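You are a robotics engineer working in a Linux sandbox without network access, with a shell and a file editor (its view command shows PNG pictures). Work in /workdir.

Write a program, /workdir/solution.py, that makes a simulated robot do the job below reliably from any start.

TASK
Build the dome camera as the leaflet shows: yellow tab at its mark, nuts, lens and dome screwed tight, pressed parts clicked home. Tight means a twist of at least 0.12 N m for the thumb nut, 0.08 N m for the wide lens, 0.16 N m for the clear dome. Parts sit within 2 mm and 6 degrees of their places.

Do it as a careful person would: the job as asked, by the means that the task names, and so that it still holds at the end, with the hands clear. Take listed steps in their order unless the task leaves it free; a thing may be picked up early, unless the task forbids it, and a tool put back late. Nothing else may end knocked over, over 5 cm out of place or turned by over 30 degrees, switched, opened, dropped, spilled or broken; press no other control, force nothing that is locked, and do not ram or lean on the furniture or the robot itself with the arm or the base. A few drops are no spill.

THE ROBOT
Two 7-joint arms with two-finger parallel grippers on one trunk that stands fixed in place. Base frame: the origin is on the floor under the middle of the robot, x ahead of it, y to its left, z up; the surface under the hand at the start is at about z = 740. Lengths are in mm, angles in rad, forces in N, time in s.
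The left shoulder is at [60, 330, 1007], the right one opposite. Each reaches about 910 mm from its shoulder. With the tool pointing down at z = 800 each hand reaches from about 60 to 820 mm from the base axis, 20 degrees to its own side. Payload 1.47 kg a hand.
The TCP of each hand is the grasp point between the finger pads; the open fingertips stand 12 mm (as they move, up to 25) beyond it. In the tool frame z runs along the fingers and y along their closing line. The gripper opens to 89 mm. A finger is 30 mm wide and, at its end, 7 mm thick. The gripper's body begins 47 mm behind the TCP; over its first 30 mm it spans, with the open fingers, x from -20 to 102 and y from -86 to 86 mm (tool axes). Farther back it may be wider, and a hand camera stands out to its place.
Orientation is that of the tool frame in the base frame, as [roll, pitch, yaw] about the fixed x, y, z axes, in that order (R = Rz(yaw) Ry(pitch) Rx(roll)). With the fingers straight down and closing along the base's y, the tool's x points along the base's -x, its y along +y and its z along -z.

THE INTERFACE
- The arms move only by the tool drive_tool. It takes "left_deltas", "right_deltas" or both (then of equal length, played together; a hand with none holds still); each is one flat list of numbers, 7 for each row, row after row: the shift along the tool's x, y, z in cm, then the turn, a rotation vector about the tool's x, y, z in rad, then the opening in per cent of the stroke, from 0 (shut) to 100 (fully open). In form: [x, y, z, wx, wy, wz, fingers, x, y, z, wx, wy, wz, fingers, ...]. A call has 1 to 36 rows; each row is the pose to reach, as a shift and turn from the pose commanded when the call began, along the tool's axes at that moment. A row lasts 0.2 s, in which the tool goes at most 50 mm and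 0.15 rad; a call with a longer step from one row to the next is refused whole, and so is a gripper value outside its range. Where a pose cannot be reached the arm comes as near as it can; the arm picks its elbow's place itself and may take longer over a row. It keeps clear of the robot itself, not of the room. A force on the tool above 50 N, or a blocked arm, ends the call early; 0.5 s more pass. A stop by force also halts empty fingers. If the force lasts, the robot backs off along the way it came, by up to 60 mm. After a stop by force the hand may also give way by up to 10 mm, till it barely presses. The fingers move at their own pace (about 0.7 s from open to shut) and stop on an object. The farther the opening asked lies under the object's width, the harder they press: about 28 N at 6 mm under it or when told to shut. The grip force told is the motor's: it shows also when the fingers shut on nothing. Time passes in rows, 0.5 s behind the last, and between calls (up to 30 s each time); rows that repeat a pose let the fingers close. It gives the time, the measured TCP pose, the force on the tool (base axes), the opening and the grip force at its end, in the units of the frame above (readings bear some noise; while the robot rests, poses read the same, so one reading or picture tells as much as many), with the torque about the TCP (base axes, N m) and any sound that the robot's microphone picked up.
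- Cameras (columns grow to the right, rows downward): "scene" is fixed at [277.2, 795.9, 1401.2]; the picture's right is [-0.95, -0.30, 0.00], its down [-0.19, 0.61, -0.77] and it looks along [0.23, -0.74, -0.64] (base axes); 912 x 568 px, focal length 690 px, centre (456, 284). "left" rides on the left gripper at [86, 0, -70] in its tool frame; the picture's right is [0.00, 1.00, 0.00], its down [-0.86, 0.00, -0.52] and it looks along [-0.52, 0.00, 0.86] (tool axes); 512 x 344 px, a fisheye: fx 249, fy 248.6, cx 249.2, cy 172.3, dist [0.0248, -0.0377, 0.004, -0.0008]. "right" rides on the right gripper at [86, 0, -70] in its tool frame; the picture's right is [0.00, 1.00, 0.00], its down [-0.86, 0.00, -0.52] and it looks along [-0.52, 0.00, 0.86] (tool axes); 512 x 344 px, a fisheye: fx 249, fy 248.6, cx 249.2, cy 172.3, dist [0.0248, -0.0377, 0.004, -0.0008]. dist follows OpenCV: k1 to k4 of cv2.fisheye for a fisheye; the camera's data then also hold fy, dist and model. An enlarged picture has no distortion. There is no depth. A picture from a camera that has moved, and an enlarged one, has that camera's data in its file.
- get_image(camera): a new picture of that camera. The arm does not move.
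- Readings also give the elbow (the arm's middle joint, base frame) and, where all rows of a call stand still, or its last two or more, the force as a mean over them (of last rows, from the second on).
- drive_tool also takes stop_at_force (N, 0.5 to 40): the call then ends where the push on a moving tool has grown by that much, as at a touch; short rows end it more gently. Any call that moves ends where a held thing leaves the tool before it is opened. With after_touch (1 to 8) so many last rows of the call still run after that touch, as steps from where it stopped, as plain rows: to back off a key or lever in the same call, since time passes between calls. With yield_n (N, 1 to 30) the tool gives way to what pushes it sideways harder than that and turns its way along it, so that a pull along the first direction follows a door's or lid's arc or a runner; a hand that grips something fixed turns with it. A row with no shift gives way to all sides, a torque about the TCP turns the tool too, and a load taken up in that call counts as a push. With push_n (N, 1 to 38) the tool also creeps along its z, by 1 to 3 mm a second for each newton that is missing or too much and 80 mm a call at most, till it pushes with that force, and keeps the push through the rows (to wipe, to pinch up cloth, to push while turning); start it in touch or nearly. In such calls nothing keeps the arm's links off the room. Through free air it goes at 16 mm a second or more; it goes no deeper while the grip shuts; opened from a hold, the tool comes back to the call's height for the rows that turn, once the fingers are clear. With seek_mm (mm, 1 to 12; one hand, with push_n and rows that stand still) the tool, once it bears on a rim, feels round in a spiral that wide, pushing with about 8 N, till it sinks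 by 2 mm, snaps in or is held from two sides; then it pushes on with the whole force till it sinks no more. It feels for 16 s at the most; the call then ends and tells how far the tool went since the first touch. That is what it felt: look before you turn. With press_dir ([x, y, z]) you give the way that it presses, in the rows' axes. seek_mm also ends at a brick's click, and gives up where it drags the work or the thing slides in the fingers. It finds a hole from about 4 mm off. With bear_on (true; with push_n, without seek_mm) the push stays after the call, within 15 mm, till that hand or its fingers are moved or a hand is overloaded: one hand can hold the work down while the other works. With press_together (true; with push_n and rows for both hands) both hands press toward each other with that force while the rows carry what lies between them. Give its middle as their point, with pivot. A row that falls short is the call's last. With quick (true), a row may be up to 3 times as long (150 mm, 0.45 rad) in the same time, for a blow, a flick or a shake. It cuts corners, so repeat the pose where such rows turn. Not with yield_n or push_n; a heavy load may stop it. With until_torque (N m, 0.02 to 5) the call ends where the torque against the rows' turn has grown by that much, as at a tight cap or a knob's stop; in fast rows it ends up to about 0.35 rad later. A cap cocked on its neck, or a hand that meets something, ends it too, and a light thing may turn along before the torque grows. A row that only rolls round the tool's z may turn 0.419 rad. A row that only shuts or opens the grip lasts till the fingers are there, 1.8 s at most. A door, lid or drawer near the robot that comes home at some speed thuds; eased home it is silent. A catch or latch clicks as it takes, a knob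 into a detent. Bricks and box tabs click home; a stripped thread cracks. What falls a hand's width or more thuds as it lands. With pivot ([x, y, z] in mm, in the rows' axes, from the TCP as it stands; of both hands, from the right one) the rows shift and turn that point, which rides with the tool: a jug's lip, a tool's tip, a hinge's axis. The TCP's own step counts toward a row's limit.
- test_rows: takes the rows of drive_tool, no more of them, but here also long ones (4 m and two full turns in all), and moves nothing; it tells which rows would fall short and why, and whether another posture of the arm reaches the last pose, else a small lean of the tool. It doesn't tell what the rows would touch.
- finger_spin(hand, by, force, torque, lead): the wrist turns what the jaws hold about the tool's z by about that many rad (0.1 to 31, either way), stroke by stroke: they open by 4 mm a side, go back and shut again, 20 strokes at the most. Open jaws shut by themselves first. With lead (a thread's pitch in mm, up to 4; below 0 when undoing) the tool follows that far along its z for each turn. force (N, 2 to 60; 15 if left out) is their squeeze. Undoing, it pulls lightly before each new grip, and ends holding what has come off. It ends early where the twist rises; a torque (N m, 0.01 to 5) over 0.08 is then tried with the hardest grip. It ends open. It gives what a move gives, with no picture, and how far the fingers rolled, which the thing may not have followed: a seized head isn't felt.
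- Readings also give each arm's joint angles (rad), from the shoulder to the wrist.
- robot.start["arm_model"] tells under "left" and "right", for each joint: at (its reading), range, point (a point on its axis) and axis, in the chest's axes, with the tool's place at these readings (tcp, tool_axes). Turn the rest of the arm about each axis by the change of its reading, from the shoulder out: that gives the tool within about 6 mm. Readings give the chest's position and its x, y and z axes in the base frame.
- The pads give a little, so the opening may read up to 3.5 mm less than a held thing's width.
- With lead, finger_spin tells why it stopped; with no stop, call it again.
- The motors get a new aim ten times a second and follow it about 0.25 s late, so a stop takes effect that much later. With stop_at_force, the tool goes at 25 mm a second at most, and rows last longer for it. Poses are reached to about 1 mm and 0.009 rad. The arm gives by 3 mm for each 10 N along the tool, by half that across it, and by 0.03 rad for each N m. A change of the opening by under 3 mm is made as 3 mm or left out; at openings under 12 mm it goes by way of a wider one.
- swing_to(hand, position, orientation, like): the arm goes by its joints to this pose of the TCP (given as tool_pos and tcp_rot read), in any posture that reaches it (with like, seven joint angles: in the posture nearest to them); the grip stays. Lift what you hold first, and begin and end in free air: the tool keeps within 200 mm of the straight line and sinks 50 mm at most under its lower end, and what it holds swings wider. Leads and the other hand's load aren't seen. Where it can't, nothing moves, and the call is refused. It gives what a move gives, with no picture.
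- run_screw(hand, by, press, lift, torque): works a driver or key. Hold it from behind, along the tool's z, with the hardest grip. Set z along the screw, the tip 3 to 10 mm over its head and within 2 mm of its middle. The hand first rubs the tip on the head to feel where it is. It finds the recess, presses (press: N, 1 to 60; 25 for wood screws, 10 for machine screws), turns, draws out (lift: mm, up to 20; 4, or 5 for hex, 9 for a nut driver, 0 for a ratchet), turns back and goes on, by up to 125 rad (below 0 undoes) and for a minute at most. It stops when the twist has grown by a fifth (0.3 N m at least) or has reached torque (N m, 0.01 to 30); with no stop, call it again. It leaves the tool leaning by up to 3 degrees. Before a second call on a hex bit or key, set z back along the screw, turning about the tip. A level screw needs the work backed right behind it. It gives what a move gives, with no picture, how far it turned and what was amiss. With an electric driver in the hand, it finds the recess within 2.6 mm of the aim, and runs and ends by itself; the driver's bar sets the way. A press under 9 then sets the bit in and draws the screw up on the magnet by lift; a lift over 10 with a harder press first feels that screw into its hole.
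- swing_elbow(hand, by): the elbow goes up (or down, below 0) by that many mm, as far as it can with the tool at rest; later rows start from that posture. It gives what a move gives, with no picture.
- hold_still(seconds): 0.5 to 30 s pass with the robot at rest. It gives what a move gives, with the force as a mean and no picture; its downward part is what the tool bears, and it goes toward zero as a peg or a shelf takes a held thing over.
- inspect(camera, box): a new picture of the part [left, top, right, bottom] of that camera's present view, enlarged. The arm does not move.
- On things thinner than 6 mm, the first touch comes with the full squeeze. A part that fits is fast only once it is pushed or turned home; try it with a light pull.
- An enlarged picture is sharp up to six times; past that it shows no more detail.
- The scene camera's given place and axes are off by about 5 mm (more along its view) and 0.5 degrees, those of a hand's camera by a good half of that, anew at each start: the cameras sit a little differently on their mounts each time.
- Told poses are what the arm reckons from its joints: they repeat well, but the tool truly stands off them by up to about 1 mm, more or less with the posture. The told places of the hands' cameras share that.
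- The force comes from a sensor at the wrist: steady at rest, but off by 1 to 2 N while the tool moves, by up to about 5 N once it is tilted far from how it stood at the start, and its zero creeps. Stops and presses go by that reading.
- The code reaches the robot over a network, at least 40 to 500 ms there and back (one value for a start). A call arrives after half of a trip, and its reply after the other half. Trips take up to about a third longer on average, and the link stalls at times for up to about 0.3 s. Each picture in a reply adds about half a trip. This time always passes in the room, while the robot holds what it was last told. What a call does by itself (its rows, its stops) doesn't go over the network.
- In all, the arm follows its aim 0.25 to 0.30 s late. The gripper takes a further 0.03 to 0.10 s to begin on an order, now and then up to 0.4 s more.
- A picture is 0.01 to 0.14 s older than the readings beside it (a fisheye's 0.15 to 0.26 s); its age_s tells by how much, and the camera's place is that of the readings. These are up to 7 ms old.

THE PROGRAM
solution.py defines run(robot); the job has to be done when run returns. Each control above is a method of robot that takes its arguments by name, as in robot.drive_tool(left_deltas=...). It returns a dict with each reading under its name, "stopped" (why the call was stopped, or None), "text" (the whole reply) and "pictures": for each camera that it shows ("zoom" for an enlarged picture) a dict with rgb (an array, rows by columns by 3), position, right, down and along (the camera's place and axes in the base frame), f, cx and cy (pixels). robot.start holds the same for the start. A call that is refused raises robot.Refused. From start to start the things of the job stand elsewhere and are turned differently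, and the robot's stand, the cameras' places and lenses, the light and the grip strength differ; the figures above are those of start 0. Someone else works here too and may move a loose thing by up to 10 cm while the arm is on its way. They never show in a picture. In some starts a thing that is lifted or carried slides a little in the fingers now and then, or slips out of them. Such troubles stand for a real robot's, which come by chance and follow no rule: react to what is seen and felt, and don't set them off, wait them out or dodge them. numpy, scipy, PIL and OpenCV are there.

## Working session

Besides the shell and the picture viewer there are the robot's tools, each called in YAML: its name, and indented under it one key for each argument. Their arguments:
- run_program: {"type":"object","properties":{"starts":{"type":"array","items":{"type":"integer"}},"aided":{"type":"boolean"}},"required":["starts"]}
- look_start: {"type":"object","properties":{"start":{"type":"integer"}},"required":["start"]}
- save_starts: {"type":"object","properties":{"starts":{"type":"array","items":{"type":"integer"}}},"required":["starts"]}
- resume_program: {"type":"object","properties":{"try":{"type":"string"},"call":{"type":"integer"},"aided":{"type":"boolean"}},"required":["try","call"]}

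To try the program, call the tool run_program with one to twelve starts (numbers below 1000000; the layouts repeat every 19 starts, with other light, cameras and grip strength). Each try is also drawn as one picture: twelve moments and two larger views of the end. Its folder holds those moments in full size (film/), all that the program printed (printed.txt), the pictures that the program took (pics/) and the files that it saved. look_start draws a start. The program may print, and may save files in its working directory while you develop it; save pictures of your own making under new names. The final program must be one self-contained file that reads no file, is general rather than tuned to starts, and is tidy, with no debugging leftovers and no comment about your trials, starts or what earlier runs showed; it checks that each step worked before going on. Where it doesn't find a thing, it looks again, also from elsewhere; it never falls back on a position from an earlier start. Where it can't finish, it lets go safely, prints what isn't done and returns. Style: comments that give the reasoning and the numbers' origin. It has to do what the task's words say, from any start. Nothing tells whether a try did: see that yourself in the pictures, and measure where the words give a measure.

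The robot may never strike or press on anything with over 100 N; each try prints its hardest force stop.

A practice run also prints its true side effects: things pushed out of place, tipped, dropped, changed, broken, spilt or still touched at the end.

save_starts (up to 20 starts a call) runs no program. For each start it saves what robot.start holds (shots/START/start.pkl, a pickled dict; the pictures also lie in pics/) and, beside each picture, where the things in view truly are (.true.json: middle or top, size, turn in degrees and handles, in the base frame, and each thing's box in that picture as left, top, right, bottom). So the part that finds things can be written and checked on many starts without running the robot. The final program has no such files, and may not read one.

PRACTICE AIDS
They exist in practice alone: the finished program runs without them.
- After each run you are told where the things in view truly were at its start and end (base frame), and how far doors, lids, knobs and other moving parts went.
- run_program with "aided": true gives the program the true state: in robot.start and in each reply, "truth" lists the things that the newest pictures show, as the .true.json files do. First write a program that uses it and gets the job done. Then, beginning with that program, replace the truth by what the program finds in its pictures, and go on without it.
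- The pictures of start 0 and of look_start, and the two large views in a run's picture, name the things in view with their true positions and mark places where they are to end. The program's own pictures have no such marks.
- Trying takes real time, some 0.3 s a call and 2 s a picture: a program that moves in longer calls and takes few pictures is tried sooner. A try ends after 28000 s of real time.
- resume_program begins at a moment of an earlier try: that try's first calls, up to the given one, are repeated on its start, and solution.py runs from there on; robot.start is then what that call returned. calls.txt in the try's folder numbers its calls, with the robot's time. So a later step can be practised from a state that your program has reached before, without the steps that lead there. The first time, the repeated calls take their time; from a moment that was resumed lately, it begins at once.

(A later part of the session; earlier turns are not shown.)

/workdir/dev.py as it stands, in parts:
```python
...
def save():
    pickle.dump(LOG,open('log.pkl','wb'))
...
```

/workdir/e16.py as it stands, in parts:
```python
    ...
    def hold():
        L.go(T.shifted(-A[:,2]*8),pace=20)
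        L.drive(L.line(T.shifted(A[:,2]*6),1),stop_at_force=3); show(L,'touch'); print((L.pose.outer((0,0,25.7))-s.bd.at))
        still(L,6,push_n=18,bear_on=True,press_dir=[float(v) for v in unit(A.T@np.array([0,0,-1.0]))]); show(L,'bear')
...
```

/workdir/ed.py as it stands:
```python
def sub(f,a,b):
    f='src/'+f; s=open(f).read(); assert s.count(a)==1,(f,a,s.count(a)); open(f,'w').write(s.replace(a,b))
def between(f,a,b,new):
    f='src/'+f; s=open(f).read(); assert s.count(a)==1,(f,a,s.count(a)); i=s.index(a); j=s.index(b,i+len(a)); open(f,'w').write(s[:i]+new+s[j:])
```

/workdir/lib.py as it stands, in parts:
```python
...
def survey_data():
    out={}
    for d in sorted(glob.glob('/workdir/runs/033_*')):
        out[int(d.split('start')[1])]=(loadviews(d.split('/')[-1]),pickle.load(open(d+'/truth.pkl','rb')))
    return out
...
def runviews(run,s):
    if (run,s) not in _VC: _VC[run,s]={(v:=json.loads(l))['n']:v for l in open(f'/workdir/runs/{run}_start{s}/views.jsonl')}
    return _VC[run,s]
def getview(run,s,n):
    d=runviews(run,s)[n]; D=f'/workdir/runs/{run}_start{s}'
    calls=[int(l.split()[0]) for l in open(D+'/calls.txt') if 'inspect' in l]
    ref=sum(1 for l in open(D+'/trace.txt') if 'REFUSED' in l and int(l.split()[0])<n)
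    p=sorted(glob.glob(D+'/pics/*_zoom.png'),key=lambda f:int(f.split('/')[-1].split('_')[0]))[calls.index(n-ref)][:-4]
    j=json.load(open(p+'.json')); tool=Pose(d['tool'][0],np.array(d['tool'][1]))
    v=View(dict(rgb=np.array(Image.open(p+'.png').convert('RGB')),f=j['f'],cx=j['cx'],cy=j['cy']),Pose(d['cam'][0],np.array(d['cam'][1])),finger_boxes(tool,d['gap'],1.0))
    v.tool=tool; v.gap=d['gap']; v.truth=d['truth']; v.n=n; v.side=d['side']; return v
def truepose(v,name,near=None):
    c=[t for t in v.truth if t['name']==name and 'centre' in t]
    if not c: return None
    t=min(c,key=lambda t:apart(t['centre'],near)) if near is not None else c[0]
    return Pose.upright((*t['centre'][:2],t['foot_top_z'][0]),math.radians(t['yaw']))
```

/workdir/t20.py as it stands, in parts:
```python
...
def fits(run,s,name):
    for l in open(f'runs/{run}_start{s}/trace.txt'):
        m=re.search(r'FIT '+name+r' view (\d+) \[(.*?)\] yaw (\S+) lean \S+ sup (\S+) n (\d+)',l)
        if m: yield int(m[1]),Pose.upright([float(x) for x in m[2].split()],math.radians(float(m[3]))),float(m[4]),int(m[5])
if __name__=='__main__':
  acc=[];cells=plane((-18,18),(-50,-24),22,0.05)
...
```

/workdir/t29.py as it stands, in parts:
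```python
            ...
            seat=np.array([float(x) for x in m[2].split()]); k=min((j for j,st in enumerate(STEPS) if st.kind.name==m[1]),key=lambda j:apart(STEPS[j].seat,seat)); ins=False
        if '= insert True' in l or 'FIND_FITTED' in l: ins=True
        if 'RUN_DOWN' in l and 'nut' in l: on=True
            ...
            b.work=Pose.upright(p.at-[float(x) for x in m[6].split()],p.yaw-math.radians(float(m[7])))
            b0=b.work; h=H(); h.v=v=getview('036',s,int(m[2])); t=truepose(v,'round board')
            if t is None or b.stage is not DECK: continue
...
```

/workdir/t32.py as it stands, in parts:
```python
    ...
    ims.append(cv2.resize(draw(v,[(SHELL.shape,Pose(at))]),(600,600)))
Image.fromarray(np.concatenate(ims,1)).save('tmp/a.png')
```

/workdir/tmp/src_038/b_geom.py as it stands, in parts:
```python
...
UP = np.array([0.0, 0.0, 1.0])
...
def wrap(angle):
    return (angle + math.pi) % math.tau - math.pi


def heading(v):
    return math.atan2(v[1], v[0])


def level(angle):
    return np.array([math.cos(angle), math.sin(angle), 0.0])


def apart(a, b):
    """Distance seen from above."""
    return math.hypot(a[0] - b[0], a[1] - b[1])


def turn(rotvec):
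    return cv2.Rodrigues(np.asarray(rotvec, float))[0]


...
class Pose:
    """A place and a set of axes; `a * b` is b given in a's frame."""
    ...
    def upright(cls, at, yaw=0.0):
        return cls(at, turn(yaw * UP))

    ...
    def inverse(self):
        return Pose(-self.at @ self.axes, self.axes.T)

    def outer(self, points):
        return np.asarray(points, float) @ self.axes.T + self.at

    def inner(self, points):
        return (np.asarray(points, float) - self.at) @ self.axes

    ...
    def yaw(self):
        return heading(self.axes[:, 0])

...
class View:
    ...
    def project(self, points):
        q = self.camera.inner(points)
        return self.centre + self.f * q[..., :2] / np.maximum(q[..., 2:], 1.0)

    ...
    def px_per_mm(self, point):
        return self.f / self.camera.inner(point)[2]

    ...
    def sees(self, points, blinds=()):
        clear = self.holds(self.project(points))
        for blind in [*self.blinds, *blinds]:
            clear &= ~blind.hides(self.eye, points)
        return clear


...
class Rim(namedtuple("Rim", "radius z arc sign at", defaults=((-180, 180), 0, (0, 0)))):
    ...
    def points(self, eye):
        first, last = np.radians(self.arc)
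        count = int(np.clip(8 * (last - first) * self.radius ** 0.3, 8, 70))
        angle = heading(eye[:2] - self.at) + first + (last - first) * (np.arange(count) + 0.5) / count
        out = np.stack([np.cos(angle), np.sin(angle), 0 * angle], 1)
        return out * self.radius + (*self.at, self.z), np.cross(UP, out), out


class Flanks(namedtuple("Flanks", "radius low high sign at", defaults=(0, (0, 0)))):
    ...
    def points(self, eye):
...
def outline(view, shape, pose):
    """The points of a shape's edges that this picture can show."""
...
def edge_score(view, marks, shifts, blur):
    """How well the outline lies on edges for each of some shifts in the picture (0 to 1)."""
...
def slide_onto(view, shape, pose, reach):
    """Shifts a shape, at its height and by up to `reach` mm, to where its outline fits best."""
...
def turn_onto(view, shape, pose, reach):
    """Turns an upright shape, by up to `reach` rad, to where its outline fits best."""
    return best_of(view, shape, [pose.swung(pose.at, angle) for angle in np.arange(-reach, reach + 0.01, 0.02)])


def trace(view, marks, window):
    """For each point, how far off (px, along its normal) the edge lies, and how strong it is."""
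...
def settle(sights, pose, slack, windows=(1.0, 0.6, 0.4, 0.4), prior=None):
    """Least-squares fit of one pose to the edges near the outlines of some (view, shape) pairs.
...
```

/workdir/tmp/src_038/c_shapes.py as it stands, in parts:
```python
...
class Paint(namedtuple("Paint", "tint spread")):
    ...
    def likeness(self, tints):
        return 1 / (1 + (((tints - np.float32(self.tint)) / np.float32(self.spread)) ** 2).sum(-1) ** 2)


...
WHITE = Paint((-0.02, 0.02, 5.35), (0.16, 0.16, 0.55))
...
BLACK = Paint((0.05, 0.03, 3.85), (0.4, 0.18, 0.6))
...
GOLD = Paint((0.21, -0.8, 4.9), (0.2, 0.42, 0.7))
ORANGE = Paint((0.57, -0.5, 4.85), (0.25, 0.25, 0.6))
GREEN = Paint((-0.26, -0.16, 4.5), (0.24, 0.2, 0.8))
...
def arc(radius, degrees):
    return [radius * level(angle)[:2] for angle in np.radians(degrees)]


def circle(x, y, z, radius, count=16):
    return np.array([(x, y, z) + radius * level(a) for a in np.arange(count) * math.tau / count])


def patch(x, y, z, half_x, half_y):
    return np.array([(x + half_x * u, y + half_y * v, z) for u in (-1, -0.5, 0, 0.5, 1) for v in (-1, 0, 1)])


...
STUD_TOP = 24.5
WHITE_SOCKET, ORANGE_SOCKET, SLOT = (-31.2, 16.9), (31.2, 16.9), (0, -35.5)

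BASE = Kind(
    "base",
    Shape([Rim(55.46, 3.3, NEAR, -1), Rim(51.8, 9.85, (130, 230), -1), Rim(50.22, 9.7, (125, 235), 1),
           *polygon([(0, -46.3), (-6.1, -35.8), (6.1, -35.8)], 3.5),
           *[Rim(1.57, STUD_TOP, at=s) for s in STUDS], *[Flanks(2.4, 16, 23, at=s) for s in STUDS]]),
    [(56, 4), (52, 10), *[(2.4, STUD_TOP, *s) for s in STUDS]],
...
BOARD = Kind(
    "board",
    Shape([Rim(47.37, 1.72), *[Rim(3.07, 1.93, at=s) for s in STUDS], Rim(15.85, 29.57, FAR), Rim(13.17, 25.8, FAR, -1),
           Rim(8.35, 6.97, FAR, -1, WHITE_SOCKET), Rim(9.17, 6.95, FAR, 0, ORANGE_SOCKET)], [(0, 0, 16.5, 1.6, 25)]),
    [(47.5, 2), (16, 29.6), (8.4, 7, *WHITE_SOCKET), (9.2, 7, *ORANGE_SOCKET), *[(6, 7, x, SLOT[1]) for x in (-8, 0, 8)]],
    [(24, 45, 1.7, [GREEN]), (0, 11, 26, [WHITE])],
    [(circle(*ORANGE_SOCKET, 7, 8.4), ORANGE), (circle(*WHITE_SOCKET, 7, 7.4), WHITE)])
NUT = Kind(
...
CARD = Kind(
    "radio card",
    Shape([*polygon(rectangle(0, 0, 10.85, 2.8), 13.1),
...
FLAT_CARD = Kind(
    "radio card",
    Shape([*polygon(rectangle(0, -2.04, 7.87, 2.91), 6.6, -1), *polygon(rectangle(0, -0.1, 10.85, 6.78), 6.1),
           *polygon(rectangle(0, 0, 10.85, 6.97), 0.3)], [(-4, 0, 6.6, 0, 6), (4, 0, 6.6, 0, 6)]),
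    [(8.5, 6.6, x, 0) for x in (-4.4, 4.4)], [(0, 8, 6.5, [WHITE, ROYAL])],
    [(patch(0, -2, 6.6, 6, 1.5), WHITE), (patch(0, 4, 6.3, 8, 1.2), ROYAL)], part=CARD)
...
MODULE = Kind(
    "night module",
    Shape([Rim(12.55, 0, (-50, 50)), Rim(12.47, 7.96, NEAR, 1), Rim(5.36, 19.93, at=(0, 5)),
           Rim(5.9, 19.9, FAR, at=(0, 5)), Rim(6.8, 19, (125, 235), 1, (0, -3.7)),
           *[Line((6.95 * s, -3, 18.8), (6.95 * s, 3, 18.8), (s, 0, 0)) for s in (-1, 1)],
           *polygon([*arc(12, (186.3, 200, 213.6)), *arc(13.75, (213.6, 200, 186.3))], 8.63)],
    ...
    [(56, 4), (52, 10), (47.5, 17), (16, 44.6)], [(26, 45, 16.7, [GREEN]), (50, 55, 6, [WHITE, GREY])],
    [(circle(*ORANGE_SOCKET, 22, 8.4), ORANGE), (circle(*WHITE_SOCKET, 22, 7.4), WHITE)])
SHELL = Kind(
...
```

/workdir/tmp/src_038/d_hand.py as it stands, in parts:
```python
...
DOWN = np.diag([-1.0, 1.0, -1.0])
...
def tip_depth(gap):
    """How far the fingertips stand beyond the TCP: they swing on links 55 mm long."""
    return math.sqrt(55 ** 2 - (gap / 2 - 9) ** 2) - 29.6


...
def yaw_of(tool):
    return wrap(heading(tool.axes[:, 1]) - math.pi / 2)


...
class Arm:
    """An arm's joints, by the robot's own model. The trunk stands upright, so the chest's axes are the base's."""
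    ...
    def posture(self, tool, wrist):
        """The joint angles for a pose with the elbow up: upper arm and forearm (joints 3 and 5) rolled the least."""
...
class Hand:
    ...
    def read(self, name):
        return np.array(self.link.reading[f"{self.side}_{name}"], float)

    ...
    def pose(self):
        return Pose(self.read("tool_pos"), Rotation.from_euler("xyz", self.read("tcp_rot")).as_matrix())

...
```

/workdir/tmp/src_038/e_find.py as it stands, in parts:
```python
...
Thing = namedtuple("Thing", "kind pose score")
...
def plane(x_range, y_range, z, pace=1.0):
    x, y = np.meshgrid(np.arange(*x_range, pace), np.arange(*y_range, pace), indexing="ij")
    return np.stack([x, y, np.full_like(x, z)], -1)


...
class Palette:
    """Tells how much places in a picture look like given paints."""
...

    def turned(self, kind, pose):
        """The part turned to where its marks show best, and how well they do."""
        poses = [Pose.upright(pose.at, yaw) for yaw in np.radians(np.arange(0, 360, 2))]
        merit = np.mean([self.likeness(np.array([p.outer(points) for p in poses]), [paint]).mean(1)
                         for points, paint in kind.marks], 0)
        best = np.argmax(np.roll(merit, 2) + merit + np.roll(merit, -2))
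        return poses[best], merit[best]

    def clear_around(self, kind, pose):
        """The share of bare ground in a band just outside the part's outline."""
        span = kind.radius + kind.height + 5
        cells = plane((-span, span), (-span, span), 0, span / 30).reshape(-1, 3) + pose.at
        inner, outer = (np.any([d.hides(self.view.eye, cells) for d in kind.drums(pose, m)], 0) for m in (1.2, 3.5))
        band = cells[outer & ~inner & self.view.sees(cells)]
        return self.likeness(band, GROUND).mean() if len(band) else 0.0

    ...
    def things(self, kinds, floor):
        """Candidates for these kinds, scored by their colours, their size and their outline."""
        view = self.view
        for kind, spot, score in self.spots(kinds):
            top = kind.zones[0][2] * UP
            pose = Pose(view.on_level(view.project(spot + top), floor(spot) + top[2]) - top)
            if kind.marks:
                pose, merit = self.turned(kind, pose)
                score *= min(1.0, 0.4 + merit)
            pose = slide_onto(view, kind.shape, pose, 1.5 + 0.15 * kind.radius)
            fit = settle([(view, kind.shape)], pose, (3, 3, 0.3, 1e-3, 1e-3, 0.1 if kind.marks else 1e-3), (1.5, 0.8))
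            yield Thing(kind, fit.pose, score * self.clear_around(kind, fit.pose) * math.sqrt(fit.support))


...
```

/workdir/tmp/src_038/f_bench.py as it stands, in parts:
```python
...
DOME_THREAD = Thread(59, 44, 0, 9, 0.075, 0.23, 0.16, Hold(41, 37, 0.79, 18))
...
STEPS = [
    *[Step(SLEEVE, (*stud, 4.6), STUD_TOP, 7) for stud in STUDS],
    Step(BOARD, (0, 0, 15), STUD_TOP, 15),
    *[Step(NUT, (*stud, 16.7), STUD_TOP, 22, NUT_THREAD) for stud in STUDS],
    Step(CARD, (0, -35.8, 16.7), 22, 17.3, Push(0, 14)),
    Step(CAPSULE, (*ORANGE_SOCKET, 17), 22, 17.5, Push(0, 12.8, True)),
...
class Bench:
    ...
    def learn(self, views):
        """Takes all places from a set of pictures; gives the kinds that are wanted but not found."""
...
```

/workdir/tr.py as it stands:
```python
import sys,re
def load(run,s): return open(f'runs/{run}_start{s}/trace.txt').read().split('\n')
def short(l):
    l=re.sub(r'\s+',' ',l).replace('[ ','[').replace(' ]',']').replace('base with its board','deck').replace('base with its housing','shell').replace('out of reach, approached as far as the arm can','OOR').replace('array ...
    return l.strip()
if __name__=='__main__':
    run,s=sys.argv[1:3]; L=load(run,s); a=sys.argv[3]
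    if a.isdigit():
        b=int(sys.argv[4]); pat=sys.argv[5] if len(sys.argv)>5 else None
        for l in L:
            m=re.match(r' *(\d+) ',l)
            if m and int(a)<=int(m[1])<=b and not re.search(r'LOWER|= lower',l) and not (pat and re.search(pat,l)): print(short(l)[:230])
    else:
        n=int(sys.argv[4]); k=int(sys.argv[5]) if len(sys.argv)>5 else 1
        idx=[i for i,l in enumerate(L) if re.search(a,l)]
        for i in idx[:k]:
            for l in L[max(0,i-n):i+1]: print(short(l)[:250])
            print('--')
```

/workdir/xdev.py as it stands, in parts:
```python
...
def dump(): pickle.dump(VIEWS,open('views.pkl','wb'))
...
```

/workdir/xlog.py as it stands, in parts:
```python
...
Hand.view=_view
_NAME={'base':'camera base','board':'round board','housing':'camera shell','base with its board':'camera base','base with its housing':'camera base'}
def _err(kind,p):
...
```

```bash
cd /workdir && cat > t33.py <<'E'
from lib import *
ST=pickle.load(open('shots/0/start.pkl','rb'))
A=Arm(ST['arm_model']['right'],ST['chest position']); L=np.array([60,330,1007.])
print(A.limits)
for x in (420,460,500,560,620):
  o=[]
  for y in (-150,-75,0,75,150):
    w=np.array([x,y,740.]); side=heading(w-L)+1.35; out=-level(side); hold=DOME_THREAD.hold; r=[]
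    for flip in (1,-1):
        s=-flip
        axes = turn((heading(out) - s * math.pi / 2) * UP) @ turn((-s * hold.lean, 0, 0)) @ DOWN
        tool = Pose(w + hold.radius * out + hold.z * UP - tip_depth(0) * axes[:, 2], axes)* Pose((0,0,-80))
        j=A.posture(tool,wrap(-(yaw_of(tool)-heading(tool.at-A.points[0]))+math.pi)); m=tool.inverse()*A.tool(j)
        r.append('%4.1f%s'%(j[6],'!' if np.linalg.norm(m.at)>2 else ' '))
    o.append('d%3d j4 %.2f j6 %5.2f %s'%(apart(w,A.points[0]),j[3],j[5],''.join(r)))
  print(x,' | '.join(o))
import os
for d in sorted(glob.glob('shots/*'),key=lambda d:int(d.split('/')[1])):
    for f in glob.glob(d+'/pics/*scene*.true.json'):
        T_=json.load(open(f)); T_=T_['things'] if isinstance(T_,dict) and 'things' in T_ else T_
        print(d.split('/')[1],[np.round(t['centre'][:2]).tolist() for t in T_ if t['name']=='camera base'],end='; ')
E
python3 t33.py
```

```text
[[-3.05 -2.02 -3.05 -0.05 -3.05 -1.66 -3.05]
 [ 3.05  2.06  3.05  3.16  3.05  3.11  3.05]]
420 d402 j4 3.16 j6 -0.64 -1.6! 1.5! | d441 j4 3.16 j6 -0.71 -1.6! 1.5! | d488 j4 3.07 j6 -0.69 -1.7  1.5  | d541 j4 2.91 j6 -0.63 -1.7  1.5  | d600 j4 2.73 j6 -0.56 -1.6  1.5 
460 d438 j4 3.16 j6 -0.70 -1.5! 1.6! | d474 j4 3.15 j6 -0.69 -1.6  1.6  | d518 j4 3.01 j6 -0.66 -1.6  1.5  | d569 j4 2.84 j6 -0.60 -1.6  1.6  | d624 j4 2.65 j6 -0.53 -1.5  1.6 
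500 d475 j4 3.11 j6 -0.70 -1.5  1.6  | d508 j4 3.03 j6 -0.67 -1.5  1.6  | d550 j4 2.90 j6 -0.63 -1.5  1.6  | d598 j4 2.73 j6 -0.56 -1.5  1.7  | d651 j4 2.52 j6 -0.49 -1.4  1.8 
560 d531 j4 2.53 j6 -1.66 -3.1!-1.7! | d561 j4 2.79 j6 -0.61 -1.4  1.8  | d599 j4 2.67 j6 -0.57 -1.4  1.8  | d643 j4 2.50 j6 -0.50 -1.3  1.9  | d693 j4 2.24 j6 -0.44 -1.0  2.1 
620 d588 j4 2.28 j6 -1.66 -3.1!-1.8! | d615 j4 2.19 j6 -1.66 -1.2 -1.8! | d650 j4 2.37 j6 -0.51 -1.1  2.1  | d691 j4 2.16 j6 -0.47 -0.9  2.3  | d737 j4 2.09 j6 -0.16 -3.1  1.7 
0 [[524.0, 42.0]]; 1 [[586.0, -43.0]]; 2 [[517.0, 21.0]]; 3 [[577.0, -60.0]]; 4 [[632.0, -99.0]]; 5 [[433.0, -72.0]]; 6 [[534.0, -89.0]]; 7 [[518.0, 4.0]]; 8 [[626.0, 67.0]]; 9 [[506.0, -92.0]]; 10 [[551.0, 21.0]]; 11 [[511.0, 86.0]]; 12 [[603.0, 25.0]]; 13 [[553.0, -65.0]]; 14 [[661.0, -18.0]]; 15 [[593.0, -78.0]]; 16 [[590.0, -86.0]]; 17 [[520.0, -7.0]]; 18 [[573.0, -20.0]]; 
```

```bash
cd /workdir && python3 tr.py 038 50 "TROUBLE pick the left" 14 | cut -c1-220; cat > t34.py <<'E'
from lib import *
ST=pickle.load(open('shots/0/start.pkl','rb'))
A=Arm(ST['arm_model']['left'],ST['chest position'])
print(A.points, A.axes, A.home.at, A.home.axes)
print(A.home.inner(A.points[5]),A.home.inner(A.points[6]))
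E
python3 t34.py
```

```text
175 353.7 . L 6 [560.5 33. 827.2] y0.28 l0.00 w-2.31 s0.02 g20.7/0 [0.5 0.3 -0.3]
175 353.7 FIND_FITTED left spacer sleeve@[29.55 -23.1 4.6]
176 355.4 . L 5 [593.9 42.3 826.5] y0.28 l0.00 w-2.35 s0.01 g20.7/0 [0.4 0.2 -0.5]
177 355.4 FIT base view 177 [590.71 10.13 739.6] yaw -179.3 lean 0.000 sup 0.86 n 336 moved [0.77 -0.02 0.32] -0.3 true-fit [0.29 -0.13 0.4] yaw 0.3
178 355.4 FIT spacer sleeve view 178 [560.8 33.57 743.14] yaw -179.3 lean 0.003 sup 0.82 n 125 moved [0.8 0.84 -0.73] -0.3 true-fit [-0.8 -0.57 0.86] yaw 91.3
178 355.4 = find_fitted [0.08 -0.7 -1.06] y0.0
178 355.4 DO board@[0 0 15] 0
178 355.4 RELAY Plan(4.7 left board[764. 241. 749.] y-2.73 held[10.78 -0. 38.67] lean0.20 -> ([490., 70., 740.]), 3.14))
178 355.4 PICK Plan(4.7 left board[764. 241. 749.] y-2.73 held[10.78 -0. 38.67] lean0.20 -> ([490., 70., 740.]), 3.14))
179 368.1 . L 25 [729.8 199. 827.3] y2.58 l0.16 w-0.41 s-0.04 g40.1/0 [0.2 0. -0.4] left hand OOR: row 20 (row 20: the arm is stretched; short by 9.0 mm and 0.087 rad)
180 369.2 . L 25 [729.2 200.6 827.6] y2.65 l0.16 w-0.35 s-0.04 g39.4/0 [0.5 0. 0.3] left hand OOR: row 2 (row 2: the arm is stretched; short by 2.0 mm and 0.07 rad)
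181 370.3 . L 24 [728.4 201.4 826.9] y2.72 l0.16 w-0.28 s-0.05 g39.4/0 [0.3 0.3 -0.2] left hand OOR: row 2 (row 2: the arm is stretched; short by 3.0 mm and 0.07 rad)
182 371.8 . L 24 [728.8 202.7 827.1] y2.79 l0.16 w-0.20 s-0.04 g39.4/0 [0.3 0.6 -0.4] left hand OOR: row 2 (row 2: the arm is stretched; short by 2.0 mm and 0.052 rad)
183 372.9 . L 23 [728.5 203.6 826.6] y2.86 l0.16 w-0.13 s-0.04 g39.4/0 [0.4 0.6 -0.1] left hand OOR: row 2 (row 2: the arm is stretched; short by 2.0 mm and 0.052 rad)
183 372.9 TROUBLE pick the left hand does not reach its place
--
[[  60.   330.  1007. ]
 [  60.   330.  1007. ]
 [ -48.8  470.  1240.3]
 [  -6.2  456.8 1268. ]
 [ 306.7  310.4 1331.1]
 [ 306.7  310.4 1331.1]
 [ 373.3  273.6 1234.2]] [[ 0.    0.   -1.  ]
 [ 0.79  0.61  0.  ]
 [ 0.37 -0.48 -0.8 ]
 [ 0.45  0.84 -0.29]
 [-0.88  0.48  0.03]
 [ 0.48  0.88 -0.  ]
 [-0.    0.    1.  ]] [ 373.5  273.3 1084.4] [[-1. -0.  0.]
 [-0.  1. -0.]
 [-0. -0. -1.]]
[  66.55   36.77 -246.82] [   0.05    0.09 -149.8 ]
```

```bash
cd /workdir && ls -d runs/03[5-8]* | tr '\n' ' '; cat > t35.py <<'E'
from lib import *
import re
# collect (view, kind, true pose) for things with marks
NAMES={BASE:'camera base',BOARD:'round board',MODULE:'night module',FLAT_CARD:'radio card'}
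data=[]
Y=np.radians(np.arange(0,360,2))
def curves(v,P,kind,p):
    rng=np.random.default_rng(len(data))
    spot=Pose.upright(p.at+np.r_[rng.normal(0,0.8,2),0],p.yaw+1.7)
    q=slide_onto(v,kind.shape,spot,1.5+0.15*kind.radius)
    poses=[Pose.upright(q.at,y) for y in Y]
    mer=[P.likeness(np.array([u.outer(pts) for u in [Pose.upright(spot.at,y) for y in Y]]),[paint]).mean(1) for pts,paint in kind.marks]
    blur=max(1.0,round(0.6*v.px_per_mm(q.at))/2)
    e=np.array([edge_score(v,outline(v,kind.shape,u),np.zeros((1,2)),blur)[0] for u in poses])
    return np.array(mer),e
for d in sorted(glob.glob('runs/03[678]_start*')):
    run,s=d.split('/')[1].split('_start'); s=int(s)
    try: V=runviews(run,s)
    except Exception: continue
    tr=open(d+'/trace.txt').read()
    m=re.search(r'^ *(\d+).*LEARN',tr,re.M)
    if not m: continue
    for n in V:
        if n>int(m[1]): break
        v=getview(run,s,n); P=None
        for kind,name in NAMES.items():
            p=truepose(v,name)
            if p is None or not v.sees(p.outer(circle(0,0,2,0.7*kind.radius))).all(): continue
            P=P or Palette(v)
            data.append((run,s,n,name,p.yaw,*curves(v,P,kind,p)))
pickle.dump(data,open('tmp/yaw.pkl','wb')); print(len(data))
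E
time python3 t35.py; cat > t36.py <<'E'
import pickle,numpy as np
D=pickle.load(open('tmp/yaw.pkl','rb')); Y=np.arange(0,360,2)
for name in ('camera base','round board','night module','radio card'):
    print(name)
    for lab,f in (('merit',lambda m,e:m),('edge',lambda m,e:e),('m+e',lambda m,e:m+e),('m+3e',lambda m,e:m+3*e),('m+6e',lambda m,e:m+6*e)):
        errs=[]
        for run,s,n,nm,y,mer,e in D:
            if nm!=name: continue
            m=mer.mean(0); m=(np.roll(m,2)+m+np.roll(m,-2))/3
            errs.append((Y[f(m,e).argmax()]-np.degrees(y)+180)%360-180)
        errs=np.array(errs); print('  ',lab,len(errs),'bad',np.round(errs[abs(errs)>12]).astype(int).tolist()[:25],'sd %.1f'%errs[abs(errs)<12].std())
E
python3 t36.py
```

```text
runs/035_start23 runs/035_start24 runs/035_start25 runs/035_start26 runs/035_start27 runs/035_start28 runs/036_start39 runs/036_start40 runs/036_start41 runs/036_start42 runs/036_start43 runs/036_start44 runs/036_start45 runs/036_start46 runs/037_start0 runs/038_start47 runs/038_start48 runs/038_start49 runs/038_start50 runs/038_start51 runs/038_start52 runs/038_start53 runs/038_start54 153
camera base
   merit 40 bad [-14] sd 2.5
   edge 40 bad [98] sd 1.2
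   m+e 40 bad [-14] sd 1.7
   m+3e 40 bad [] sd 1.5
   m+6e 40 bad [98] sd 1.2
round board
   merit 26 bad [] sd 2.7
   edge 26 bad [97, -74, -132, -173, 100, 99, 97, 61, 60] sd 3.0
   m+e 26 bad [] sd 2.9
   m+3e 26 bad [-173, 97] sd 3.1
   m+6e 26 bad [97, -173, 97, 61] sd 3.1
night module
   merit 40 bad [-13, -62, 50, -30, -14, -178, 24, -16, -28, -14, -16, 20, 17, -18, 36, 34, -26] sd 5.0
   edge 40 bad [99, 94, -90, 144, 91, 125, 44, -170, 86, -106, -38, 88, -26, 101, 107, 93, 88, 124, -46, 97, 141, -178, 100, -92, -36] sd 6.7
   m+e 40 bad [-13, 46, 142, -16, 125, 42, -170, 86, -28, 88, -26, 107, 93, 88, 36, -92, -34, 86, 101] sd 5.7
   m+3e 40 bad [-13, 46, 144, 91, 125, 44, -170, 86, -28, -38, 88, -26, 107, 93, 88, 124, 40, -92, -36, 86, 101] sd 5.1
   m+6e 40 bad [-13, 94, 46, 144, 91, 125, 44, -170, 86, -26, -38, 88, -26, 101, 107, 93, 88, 124, -178, 100, -92, -36, 86, 101] sd 5.9
radio card
   merit 47 bad [48, 175, -37, 17, -26, -163, -40, 172] sd 3.6
   edge 47 bad [-80, -81, 95] sd 3.7
   m+e 47 bad [50, 177, -30, -167] sd 2.9
   m+3e 47 bad [-78, 179, -13, 89] sd 3.3
   m+6e 47 bad [-78, 95] sd 3.7
real	0m45.871s
user	0m45.259s
sys	0m1.080s
```

```bash
cd /workdir && cat > t37.py <<'E'
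from lib import *
import re,time
NAMES={'base':(BASE,'camera base'),'board':(BOARD,'round board'),'night module':(MODULE,'night module'),'radio card':(FLAT_CARD,'radio card')}
for d in sorted(glob.glob('runs/03[68]_start*')):
    run,s=d.split('/')[1].split('_start'); s=int(s); L=open(d+'/trace.txt').read().split('\n'); seen=set()
    for l in L:
        m=re.search(r'FIT (base|board|night module|radio card) view (\d+) \[(.*?)\] yaw (\S+).*sup (\S+)',l)
        if not m or m[1] in seen: continue
        seen.add(m[1]); kind,name=NAMES[m[1]]; v=getview(run,s,int(m[2])); at=np.array(m[3].split(),float); p=truepose(v,name)
        if p is None: continue
        at[2]=740 if at[2]<744 else 748
        t=time.time(); P=Palette(v); R=[]
        for y in np.arange(12)*math.tau/12+0.2:
            q=Pose.upright(at+(1.5,-1,0),y)
            q=turn_onto(v,kind.shape,slide_onto(v,kind.shape,q,7),0.3)
            f=settle([(v,kind.shape)],q,(5,5,0.4,1e-3,1e-3,0.1))
            mer=np.mean([P.likeness(f.pose.outer(pts),[paint]).mean() for pts,paint in kind.marks])
            R.append((f.support,mer,math.degrees(wrap(f.pose.yaw-p.yaw))))
        good=max([r for r in R if abs(r[2])<10],default=(0,0,0),key=lambda r:r[0]+0.5*r[1]); bad=max([r for r in R if abs(r[2])>=10],key=lambda r:r[0]+0.5*r[1])
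        print(run,s,m[1][-6:],'run sup',m[5],'good %.2f %.2f %.0f'%good,'bad %.2f %.2f %.0f'%bad,'%.1fs'%(time.time()-t),'<<<' if bad[0]+0.5*bad[1]>good[0]+0.5*good[1]-0.1 else '')
E
python3 t37.py
```

```text
036 39 base run sup 0.93 good 0.93 0.99 1 bad 0.79 0.01 -127 1.8s 
036 39 board run sup 0.93 good 0.93 0.76 -0 bad 0.75 0.05 -128 1.6s 
036 39 o card run sup 0.81 good 0.83 0.51 -0 bad 0.73 0.30 180 1.1s 
036 39 module run sup 0.75 good 0.73 0.92 -0 bad 0.58 0.03 -176 2.2s 
036 40 base run sup 0.92 good 0.92 0.97 -0 bad 0.69 0.01 -128 2.1s 
036 40 board run sup 0.82 good 0.50 0.47 8 bad 0.76 0.01 -128 1.9s <<<
036 40 o card run sup 0.89 good 0.89 0.56 -0 bad 0.64 0.34 180 1.1s 
036 41 base run sup 0.89 good 0.88 0.99 0 bad 0.71 0.01 128 2.1s 
036 41 board run sup 0.95 good 0.95 0.86 -0 bad 0.71 0.02 128 1.9s 
036 41 o card run sup 0.85 good 0.85 0.59 0 bad 0.61 0.32 -180 1.1s 
036 41 module run sup 0.73 good 0.71 0.89 -0 bad 0.56 0.02 180 2.0s 
036 42 base run sup 0.87 good 0.87 0.99 -0 bad 0.75 0.01 -128 2.6s 
036 42 board run sup 0.90 good 0.90 0.99 0 bad 0.76 0.03 -128 1.4s 
036 42 o card run sup 0.91 good 0.90 0.54 0 bad 0.83 0.35 -180 0.9s 
036 42 module run sup 0.57 good 0.77 0.35 -0 bad 0.67 0.02 -177 1.5s 
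036 43 base run sup 0.97 good 0.94 1.00 0 bad 0.74 0.01 -127 2.1s 
036 43 board run sup 0.94 good 0.93 0.81 0 bad 0.77 0.01 -128 1.6s 
036 43 o card run sup 0.87 good 0.87 0.64 -0 bad 0.73 0.38 -180 0.8s 
036 43 module run sup 0.55 good 0.82 0.99 -1 bad 0.60 0.41 18 1.5s 
036 44 base run sup 0.93 good 0.85 0.96 -0 bad 0.82 0.01 128 1.9s 
036 45 base run sup 0.95 good 0.96 1.00 0 bad 0.79 0.01 128 1.6s 
036 45 board run sup 0.85 good 0.86 0.99 0 bad 0.70 0.02 128 1.3s 
036 45 o card run sup 0.79 good 0.79 0.43 -0 bad 0.64 0.38 180 0.9s 
036 45 module run sup 0.74 good 0.74 0.72 -0 bad 0.55 0.01 175 1.6s 
036 46 base run sup 0.89 good 0.88 0.94 0 bad 0.76 0.01 128 1.9s 
036 46 board run sup 0.91 good 0.90 0.83 1 bad 0.74 0.03 -127 1.3s 
036 46 o card run sup 0.85 good 0.85 0.50 0 bad 0.70 0.33 -180 0.8s 
036 46 module run sup 0.75 good 0.74 0.98 0 bad 0.59 0.02 -179 1.4s 
038 47 base run sup 0.93 good 0.88 0.96 0 bad 0.73 0.01 -128 1.6s 
038 47 board run sup 0.84 good 0.85 0.93 -0 bad 0.67 0.01 -128 1.3s 
038 47 o card run sup 0.90 good 0.93 0.56 -0 bad 0.73 0.39 -180 0.9s 
038 47 module run sup 0.63 good 0.65 0.58 -2 bad 0.63 0.01 175 1.5s 
038 48 base run sup 0.85 good 0.85 0.97 0 bad 0.74 0.01 128 1.5s 
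038 48 board run sup 0.88 good 0.56 0.14 9 bad 0.76 0.04 -128 1.2s <<<
038 48 o card run sup 0.86 good 0.86 0.50 0 bad 0.70 0.34 -180 0.8s 
038 48 module run sup 0.76 good 0.77 0.95 0 bad 0.54 0.04 23 1.4s 
038 49 base run sup 0.98 good 0.98 1.00 -0 bad 0.79 0.01 -128 1.5s 
038 49 board run sup 0.92 good 0.92 0.78 -0 bad 0.68 0.19 128 1.3s 
038 49 o card run sup 0.91 good 0.91 0.38 -0 bad 0.70 0.17 180 0.8s 
038 49 module run sup 0.69 good 0.71 0.99 0 bad 0.59 0.02 163 1.6s 
038 50 base run sup 0.91 good 0.91 1.00 0 bad 0.73 0.01 -128 2.0s 
038 50 board run sup 0.85 good 0.85 0.74 -0 bad 0.75 0.01 -128 1.2s 
038 50 o card run sup 0.83 good 0.83 0.71 0 bad 0.63 0.30 180 0.7s 
038 50 module run sup 0.73 good 0.72 0.91 -0 bad 0.52 0.01 160 1.5s 
038 51 base run sup 0.99 good 0.99 0.99 -0 bad 0.74 0.01 128 1.6s 
038 51 board run sup 0.90 good 0.56 0.15 9 bad 0.71 0.02 -128 1.2s <<<
038 51 o card run sup 0.88 good 0.88 0.48 -0 bad 0.55 0.17 -180 0.7s 
038 51 module run sup 0.69 good 0.70 0.97 -0 bad 0.48 0.02 -174 1.3s 
038 52 base run sup 0.93 good 0.94 0.93 0 bad 0.76 0.01 -128 1.7s 
038 52 board run sup 0.95 good 0.95 0.96 -0 bad 0.73 0.18 -128 1.2s 
038 52 o card run sup 0.86 good 0.86 0.54 0 bad 0.64 0.33 -180 0.7s 
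038 52 module run sup 0.71 good 0.71 0.85 -0 bad 0.57 0.03 165 1.3s 
038 53 base run sup 0.88 good 0.89 0.99 0 bad 0.74 0.01 128 1.8s 
038 53 board run sup 0.91 good 0.89 0.73 0 bad 0.62 0.44 73 1.2s 
038 53 o card run sup 0.86 good 0.86 0.58 -0 bad 0.67 0.20 180 0.7s 
038 53 module run sup 0.77 good 0.77 0.89 -0 bad 0.63 0.02 -177 1.3s 
038 54 base run sup 0.92 good 0.92 0.99 -0 bad 0.74 0.01 128 1.7s 
038 54 board run sup 0.43 good 0.37 0.16 -6 bad 0.76 0.03 128 1.2s <<<
038 54 o card run sup 0.90 good 0.92 0.50 -0 bad 0.70 0.18 -180 0.7s 
```

```bash
cd /workdir && cat > t38.py <<'E'
from lib import *
import re
ims=[]
for run,s in (('038',54),('038',53),('038',49),('038',52),('036',40),('036',43)):
    tr=open(f'runs/{run}_start{s}/trace.txt').read(); m=re.search(r'^ *(\d+).*LEARN',tr,re.M); k=0
    for n in runviews(run,s):
        if n>int(m[1]): break
        v=getview(run,s,n); p=truepose(v,'round board')
        if p is None or v.sees(p.outer(circle(0,0,2,40))).mean()<0.5 or k==2: continue
        k+=1
        g=plane((-55,55),(-55,55),7,0.37); px=v.project(p.outer(g)).astype(np.float32)
        im=cv2.remap(v.rgb,px,None,cv2.INTER_LINEAR); cv2.putText(im,'%d %d'%(s,n),(3,14),0,0.5,(255,255,0)); ims.append(im)
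while len(ims)%6: ims.append(0*ims[0])
Image.fromarray(np.concatenate([np.concatenate(ims[i:i+6],1) for i in range(0,len(ims),6)])).save('tmp/a.png')
E
python3 t38.py
```

```text
(no output)
```

View /workdir/tmp/a.png

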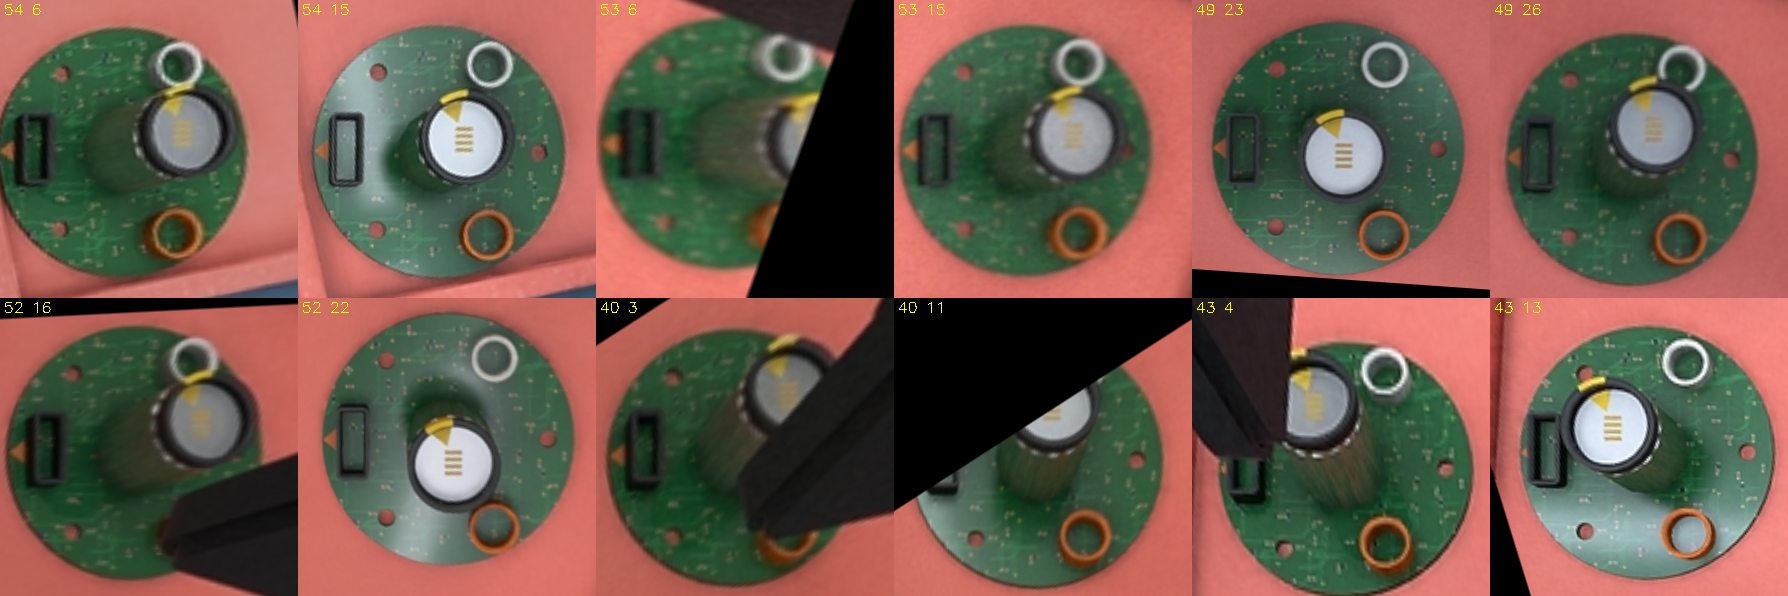

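```bash
cd /workdir && cat > p1.py <<'E'
from ed import *
# ---- marks
sub('c_shapes.py','''WHITE_SOCKET, ORANGE_SOCKET, SLOT = (-31.2, 16.9), (31.2, 16.9), (0, -35.5)
''','''WHITE_SOCKET, ORANGE_SOCKET, SLOT = (-31.2, 16.9), (31.2, 16.9), (0, -35.5)
# The board's glare can pass for its white socket, so the black slot and the yellow mark count too.
BOARD_MARKS = [(circle(*ORANGE_SOCKET, 7, 8.4), ORANGE), (circle(*WHITE_SOCKET, 7, 7.4), WHITE),
               (patch(*SLOT, 7, 12, 5.4)[np.arange(15) % 3 != 1], BLACK),
               (np.array([(x, y, 29.6) for x, y in arc(14.5, (190, 195, 200, 205, 210))]), GOLD)]
''')
sub('c_shapes.py','''    [(24, 45, 1.7, [GREEN]), (0, 11, 26, [WHITE])],
    [(circle(*ORANGE_SOCKET, 7, 8.4), ORANGE), (circle(*WHITE_SOCKET, 7, 7.4), WHITE)])''','''    [(24, 45, 1.7, [GREEN]), (0, 11, 26, [WHITE])], BOARD_MARKS)''')
sub('c_shapes.py','''    [(circle(*ORANGE_SOCKET, 22, 8.4), ORANGE), (circle(*WHITE_SOCKET, 22, 7.4), WHITE)])''','''    [(points + 15 * UP, paint) for points, paint in BOARD_MARKS[:3]])''')
between('e_find.py','    def turned(self, kind, pose):','    def clear_around','''    def merits(self, kind, poses):
        """How well a part's marks show at each of some poses."""
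        return np.mean([self.likeness(np.array([p.outer(points) for p in poses]), [paint]).mean(1)
                        for points, paint in kind.marks], 0)

    def turned(self, kind, pose):
        """The part turned to where its marks show best."""
        poses = [Pose.upright(pose.at, yaw) for yaw in np.radians(np.arange(0, 360, 2))]
        merits = self.merits(kind, poses)
        return poses[np.argmax(np.roll(merits, 2) + merits + np.roll(merits, -2))]

''')
between('e_find.py','''            if kind.marks:
                pose, merit''','            yield Thing(','''            for _ in range(2 if kind.marks else 1):
                pose = self.turned(kind, pose) if kind.marks else pose
                pose = slide_onto(view, kind.shape, pose, 1.5 + 0.15 * kind.radius)
            fit = settle([(view, kind.shape)], pose, (3, 3, 0.3, 1e-3, 1e-3, 0.1 if kind.marks else 1e-3), (1.5, 0.8))
            if kind.marks:
                score *= min(1.0, 0.4 + self.merits(kind, [fit.pose])[0])
''')
E
python3 p1.py && cat > t39.py <<'E'
from lib import *
import re,sys,time
NAME={'base':'camera base','board':'round board','housing':'camera shell'}
def report(tag,b,truth,missing):
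    o=[]
    for t in [*b.loose,*([Thing(b.stage,b.work,1)] if b.work else [])]:
        nm='camera base' if t.kind is b.stage else NAME.get(t.kind.name,t.kind.name)
        c=[u for u in truth if u['name']==nm and 'centre' in u]
        if not c: continue
        u=min(c,key=lambda u:apart(u['centre'],t.pose.at)); d=apart(u['centre'],t.pose.at)
        y=math.degrees(wrap(math.radians(u['yaw'])-t.pose.yaw))
        if d>4: o.append('%s OFF %.0f'%(nm,d))
        elif t.kind.marks: o.append('%s %.0f (%.2f)'%(nm.split()[-1],y,t.score))
    print(tag,[k.name for k in missing],'; '.join(o),flush=True)
def sets():
    for s,(views,truth) in survey_data().items():
        yield '033 %d'%s,views,(truth if isinstance(truth,list) and isinstance(truth[0],dict) else [u for T_ in truth for u in T_]),[]
    for d in sorted(glob.glob('runs/03[68]_start*')):
        run,s=d.split('/')[1].split('_start'); s=int(s); L=open(d+'/trace.txt').read().split('\n'); V=runviews(run,s); fitted=[]; n0=0
        for l in L:
            if 'SURVEY' in l: n0=int(l.split()[0])
            if (m:=re.search(r'INSERT \w+ (.*?)@',l)): last=m[1]
            if '= insert True' in l:
                st=[x for x in STEPS if x.kind.name==last and not any(x is f for f in fitted)]
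                if st: fitted.append(st[0])
            if 'LEARN' in l:
                views=[getview(run,s,n) for n in V if n0<n<=int(l.split()[0])]
                yield '%s %d @%d f%d'%(run,s,n0,len(fitted)),views,[u for v in views for u in v.truth],list(fitted)
if __name__=='__main__':
  for i,(tag,views,truth,fitted) in enumerate(sets()):
    if i%2!=int(sys.argv[1]): continue
    b=Bench(); b.fitted=fitted; m=b.learn(views); report(tag,b,truth,m)
E
(python3 t39.py 0 > tmp/o0.txt 2>&1 & python3 t39.py 1 > tmp/o1.txt 2>&1; wait); sort tmp/o0.txt tmp/o1.txt | cut -c1-200
```

```text
Still running in the background as job /tmp/bash_jobs.1000/c6812107161e (pid 10133).
```

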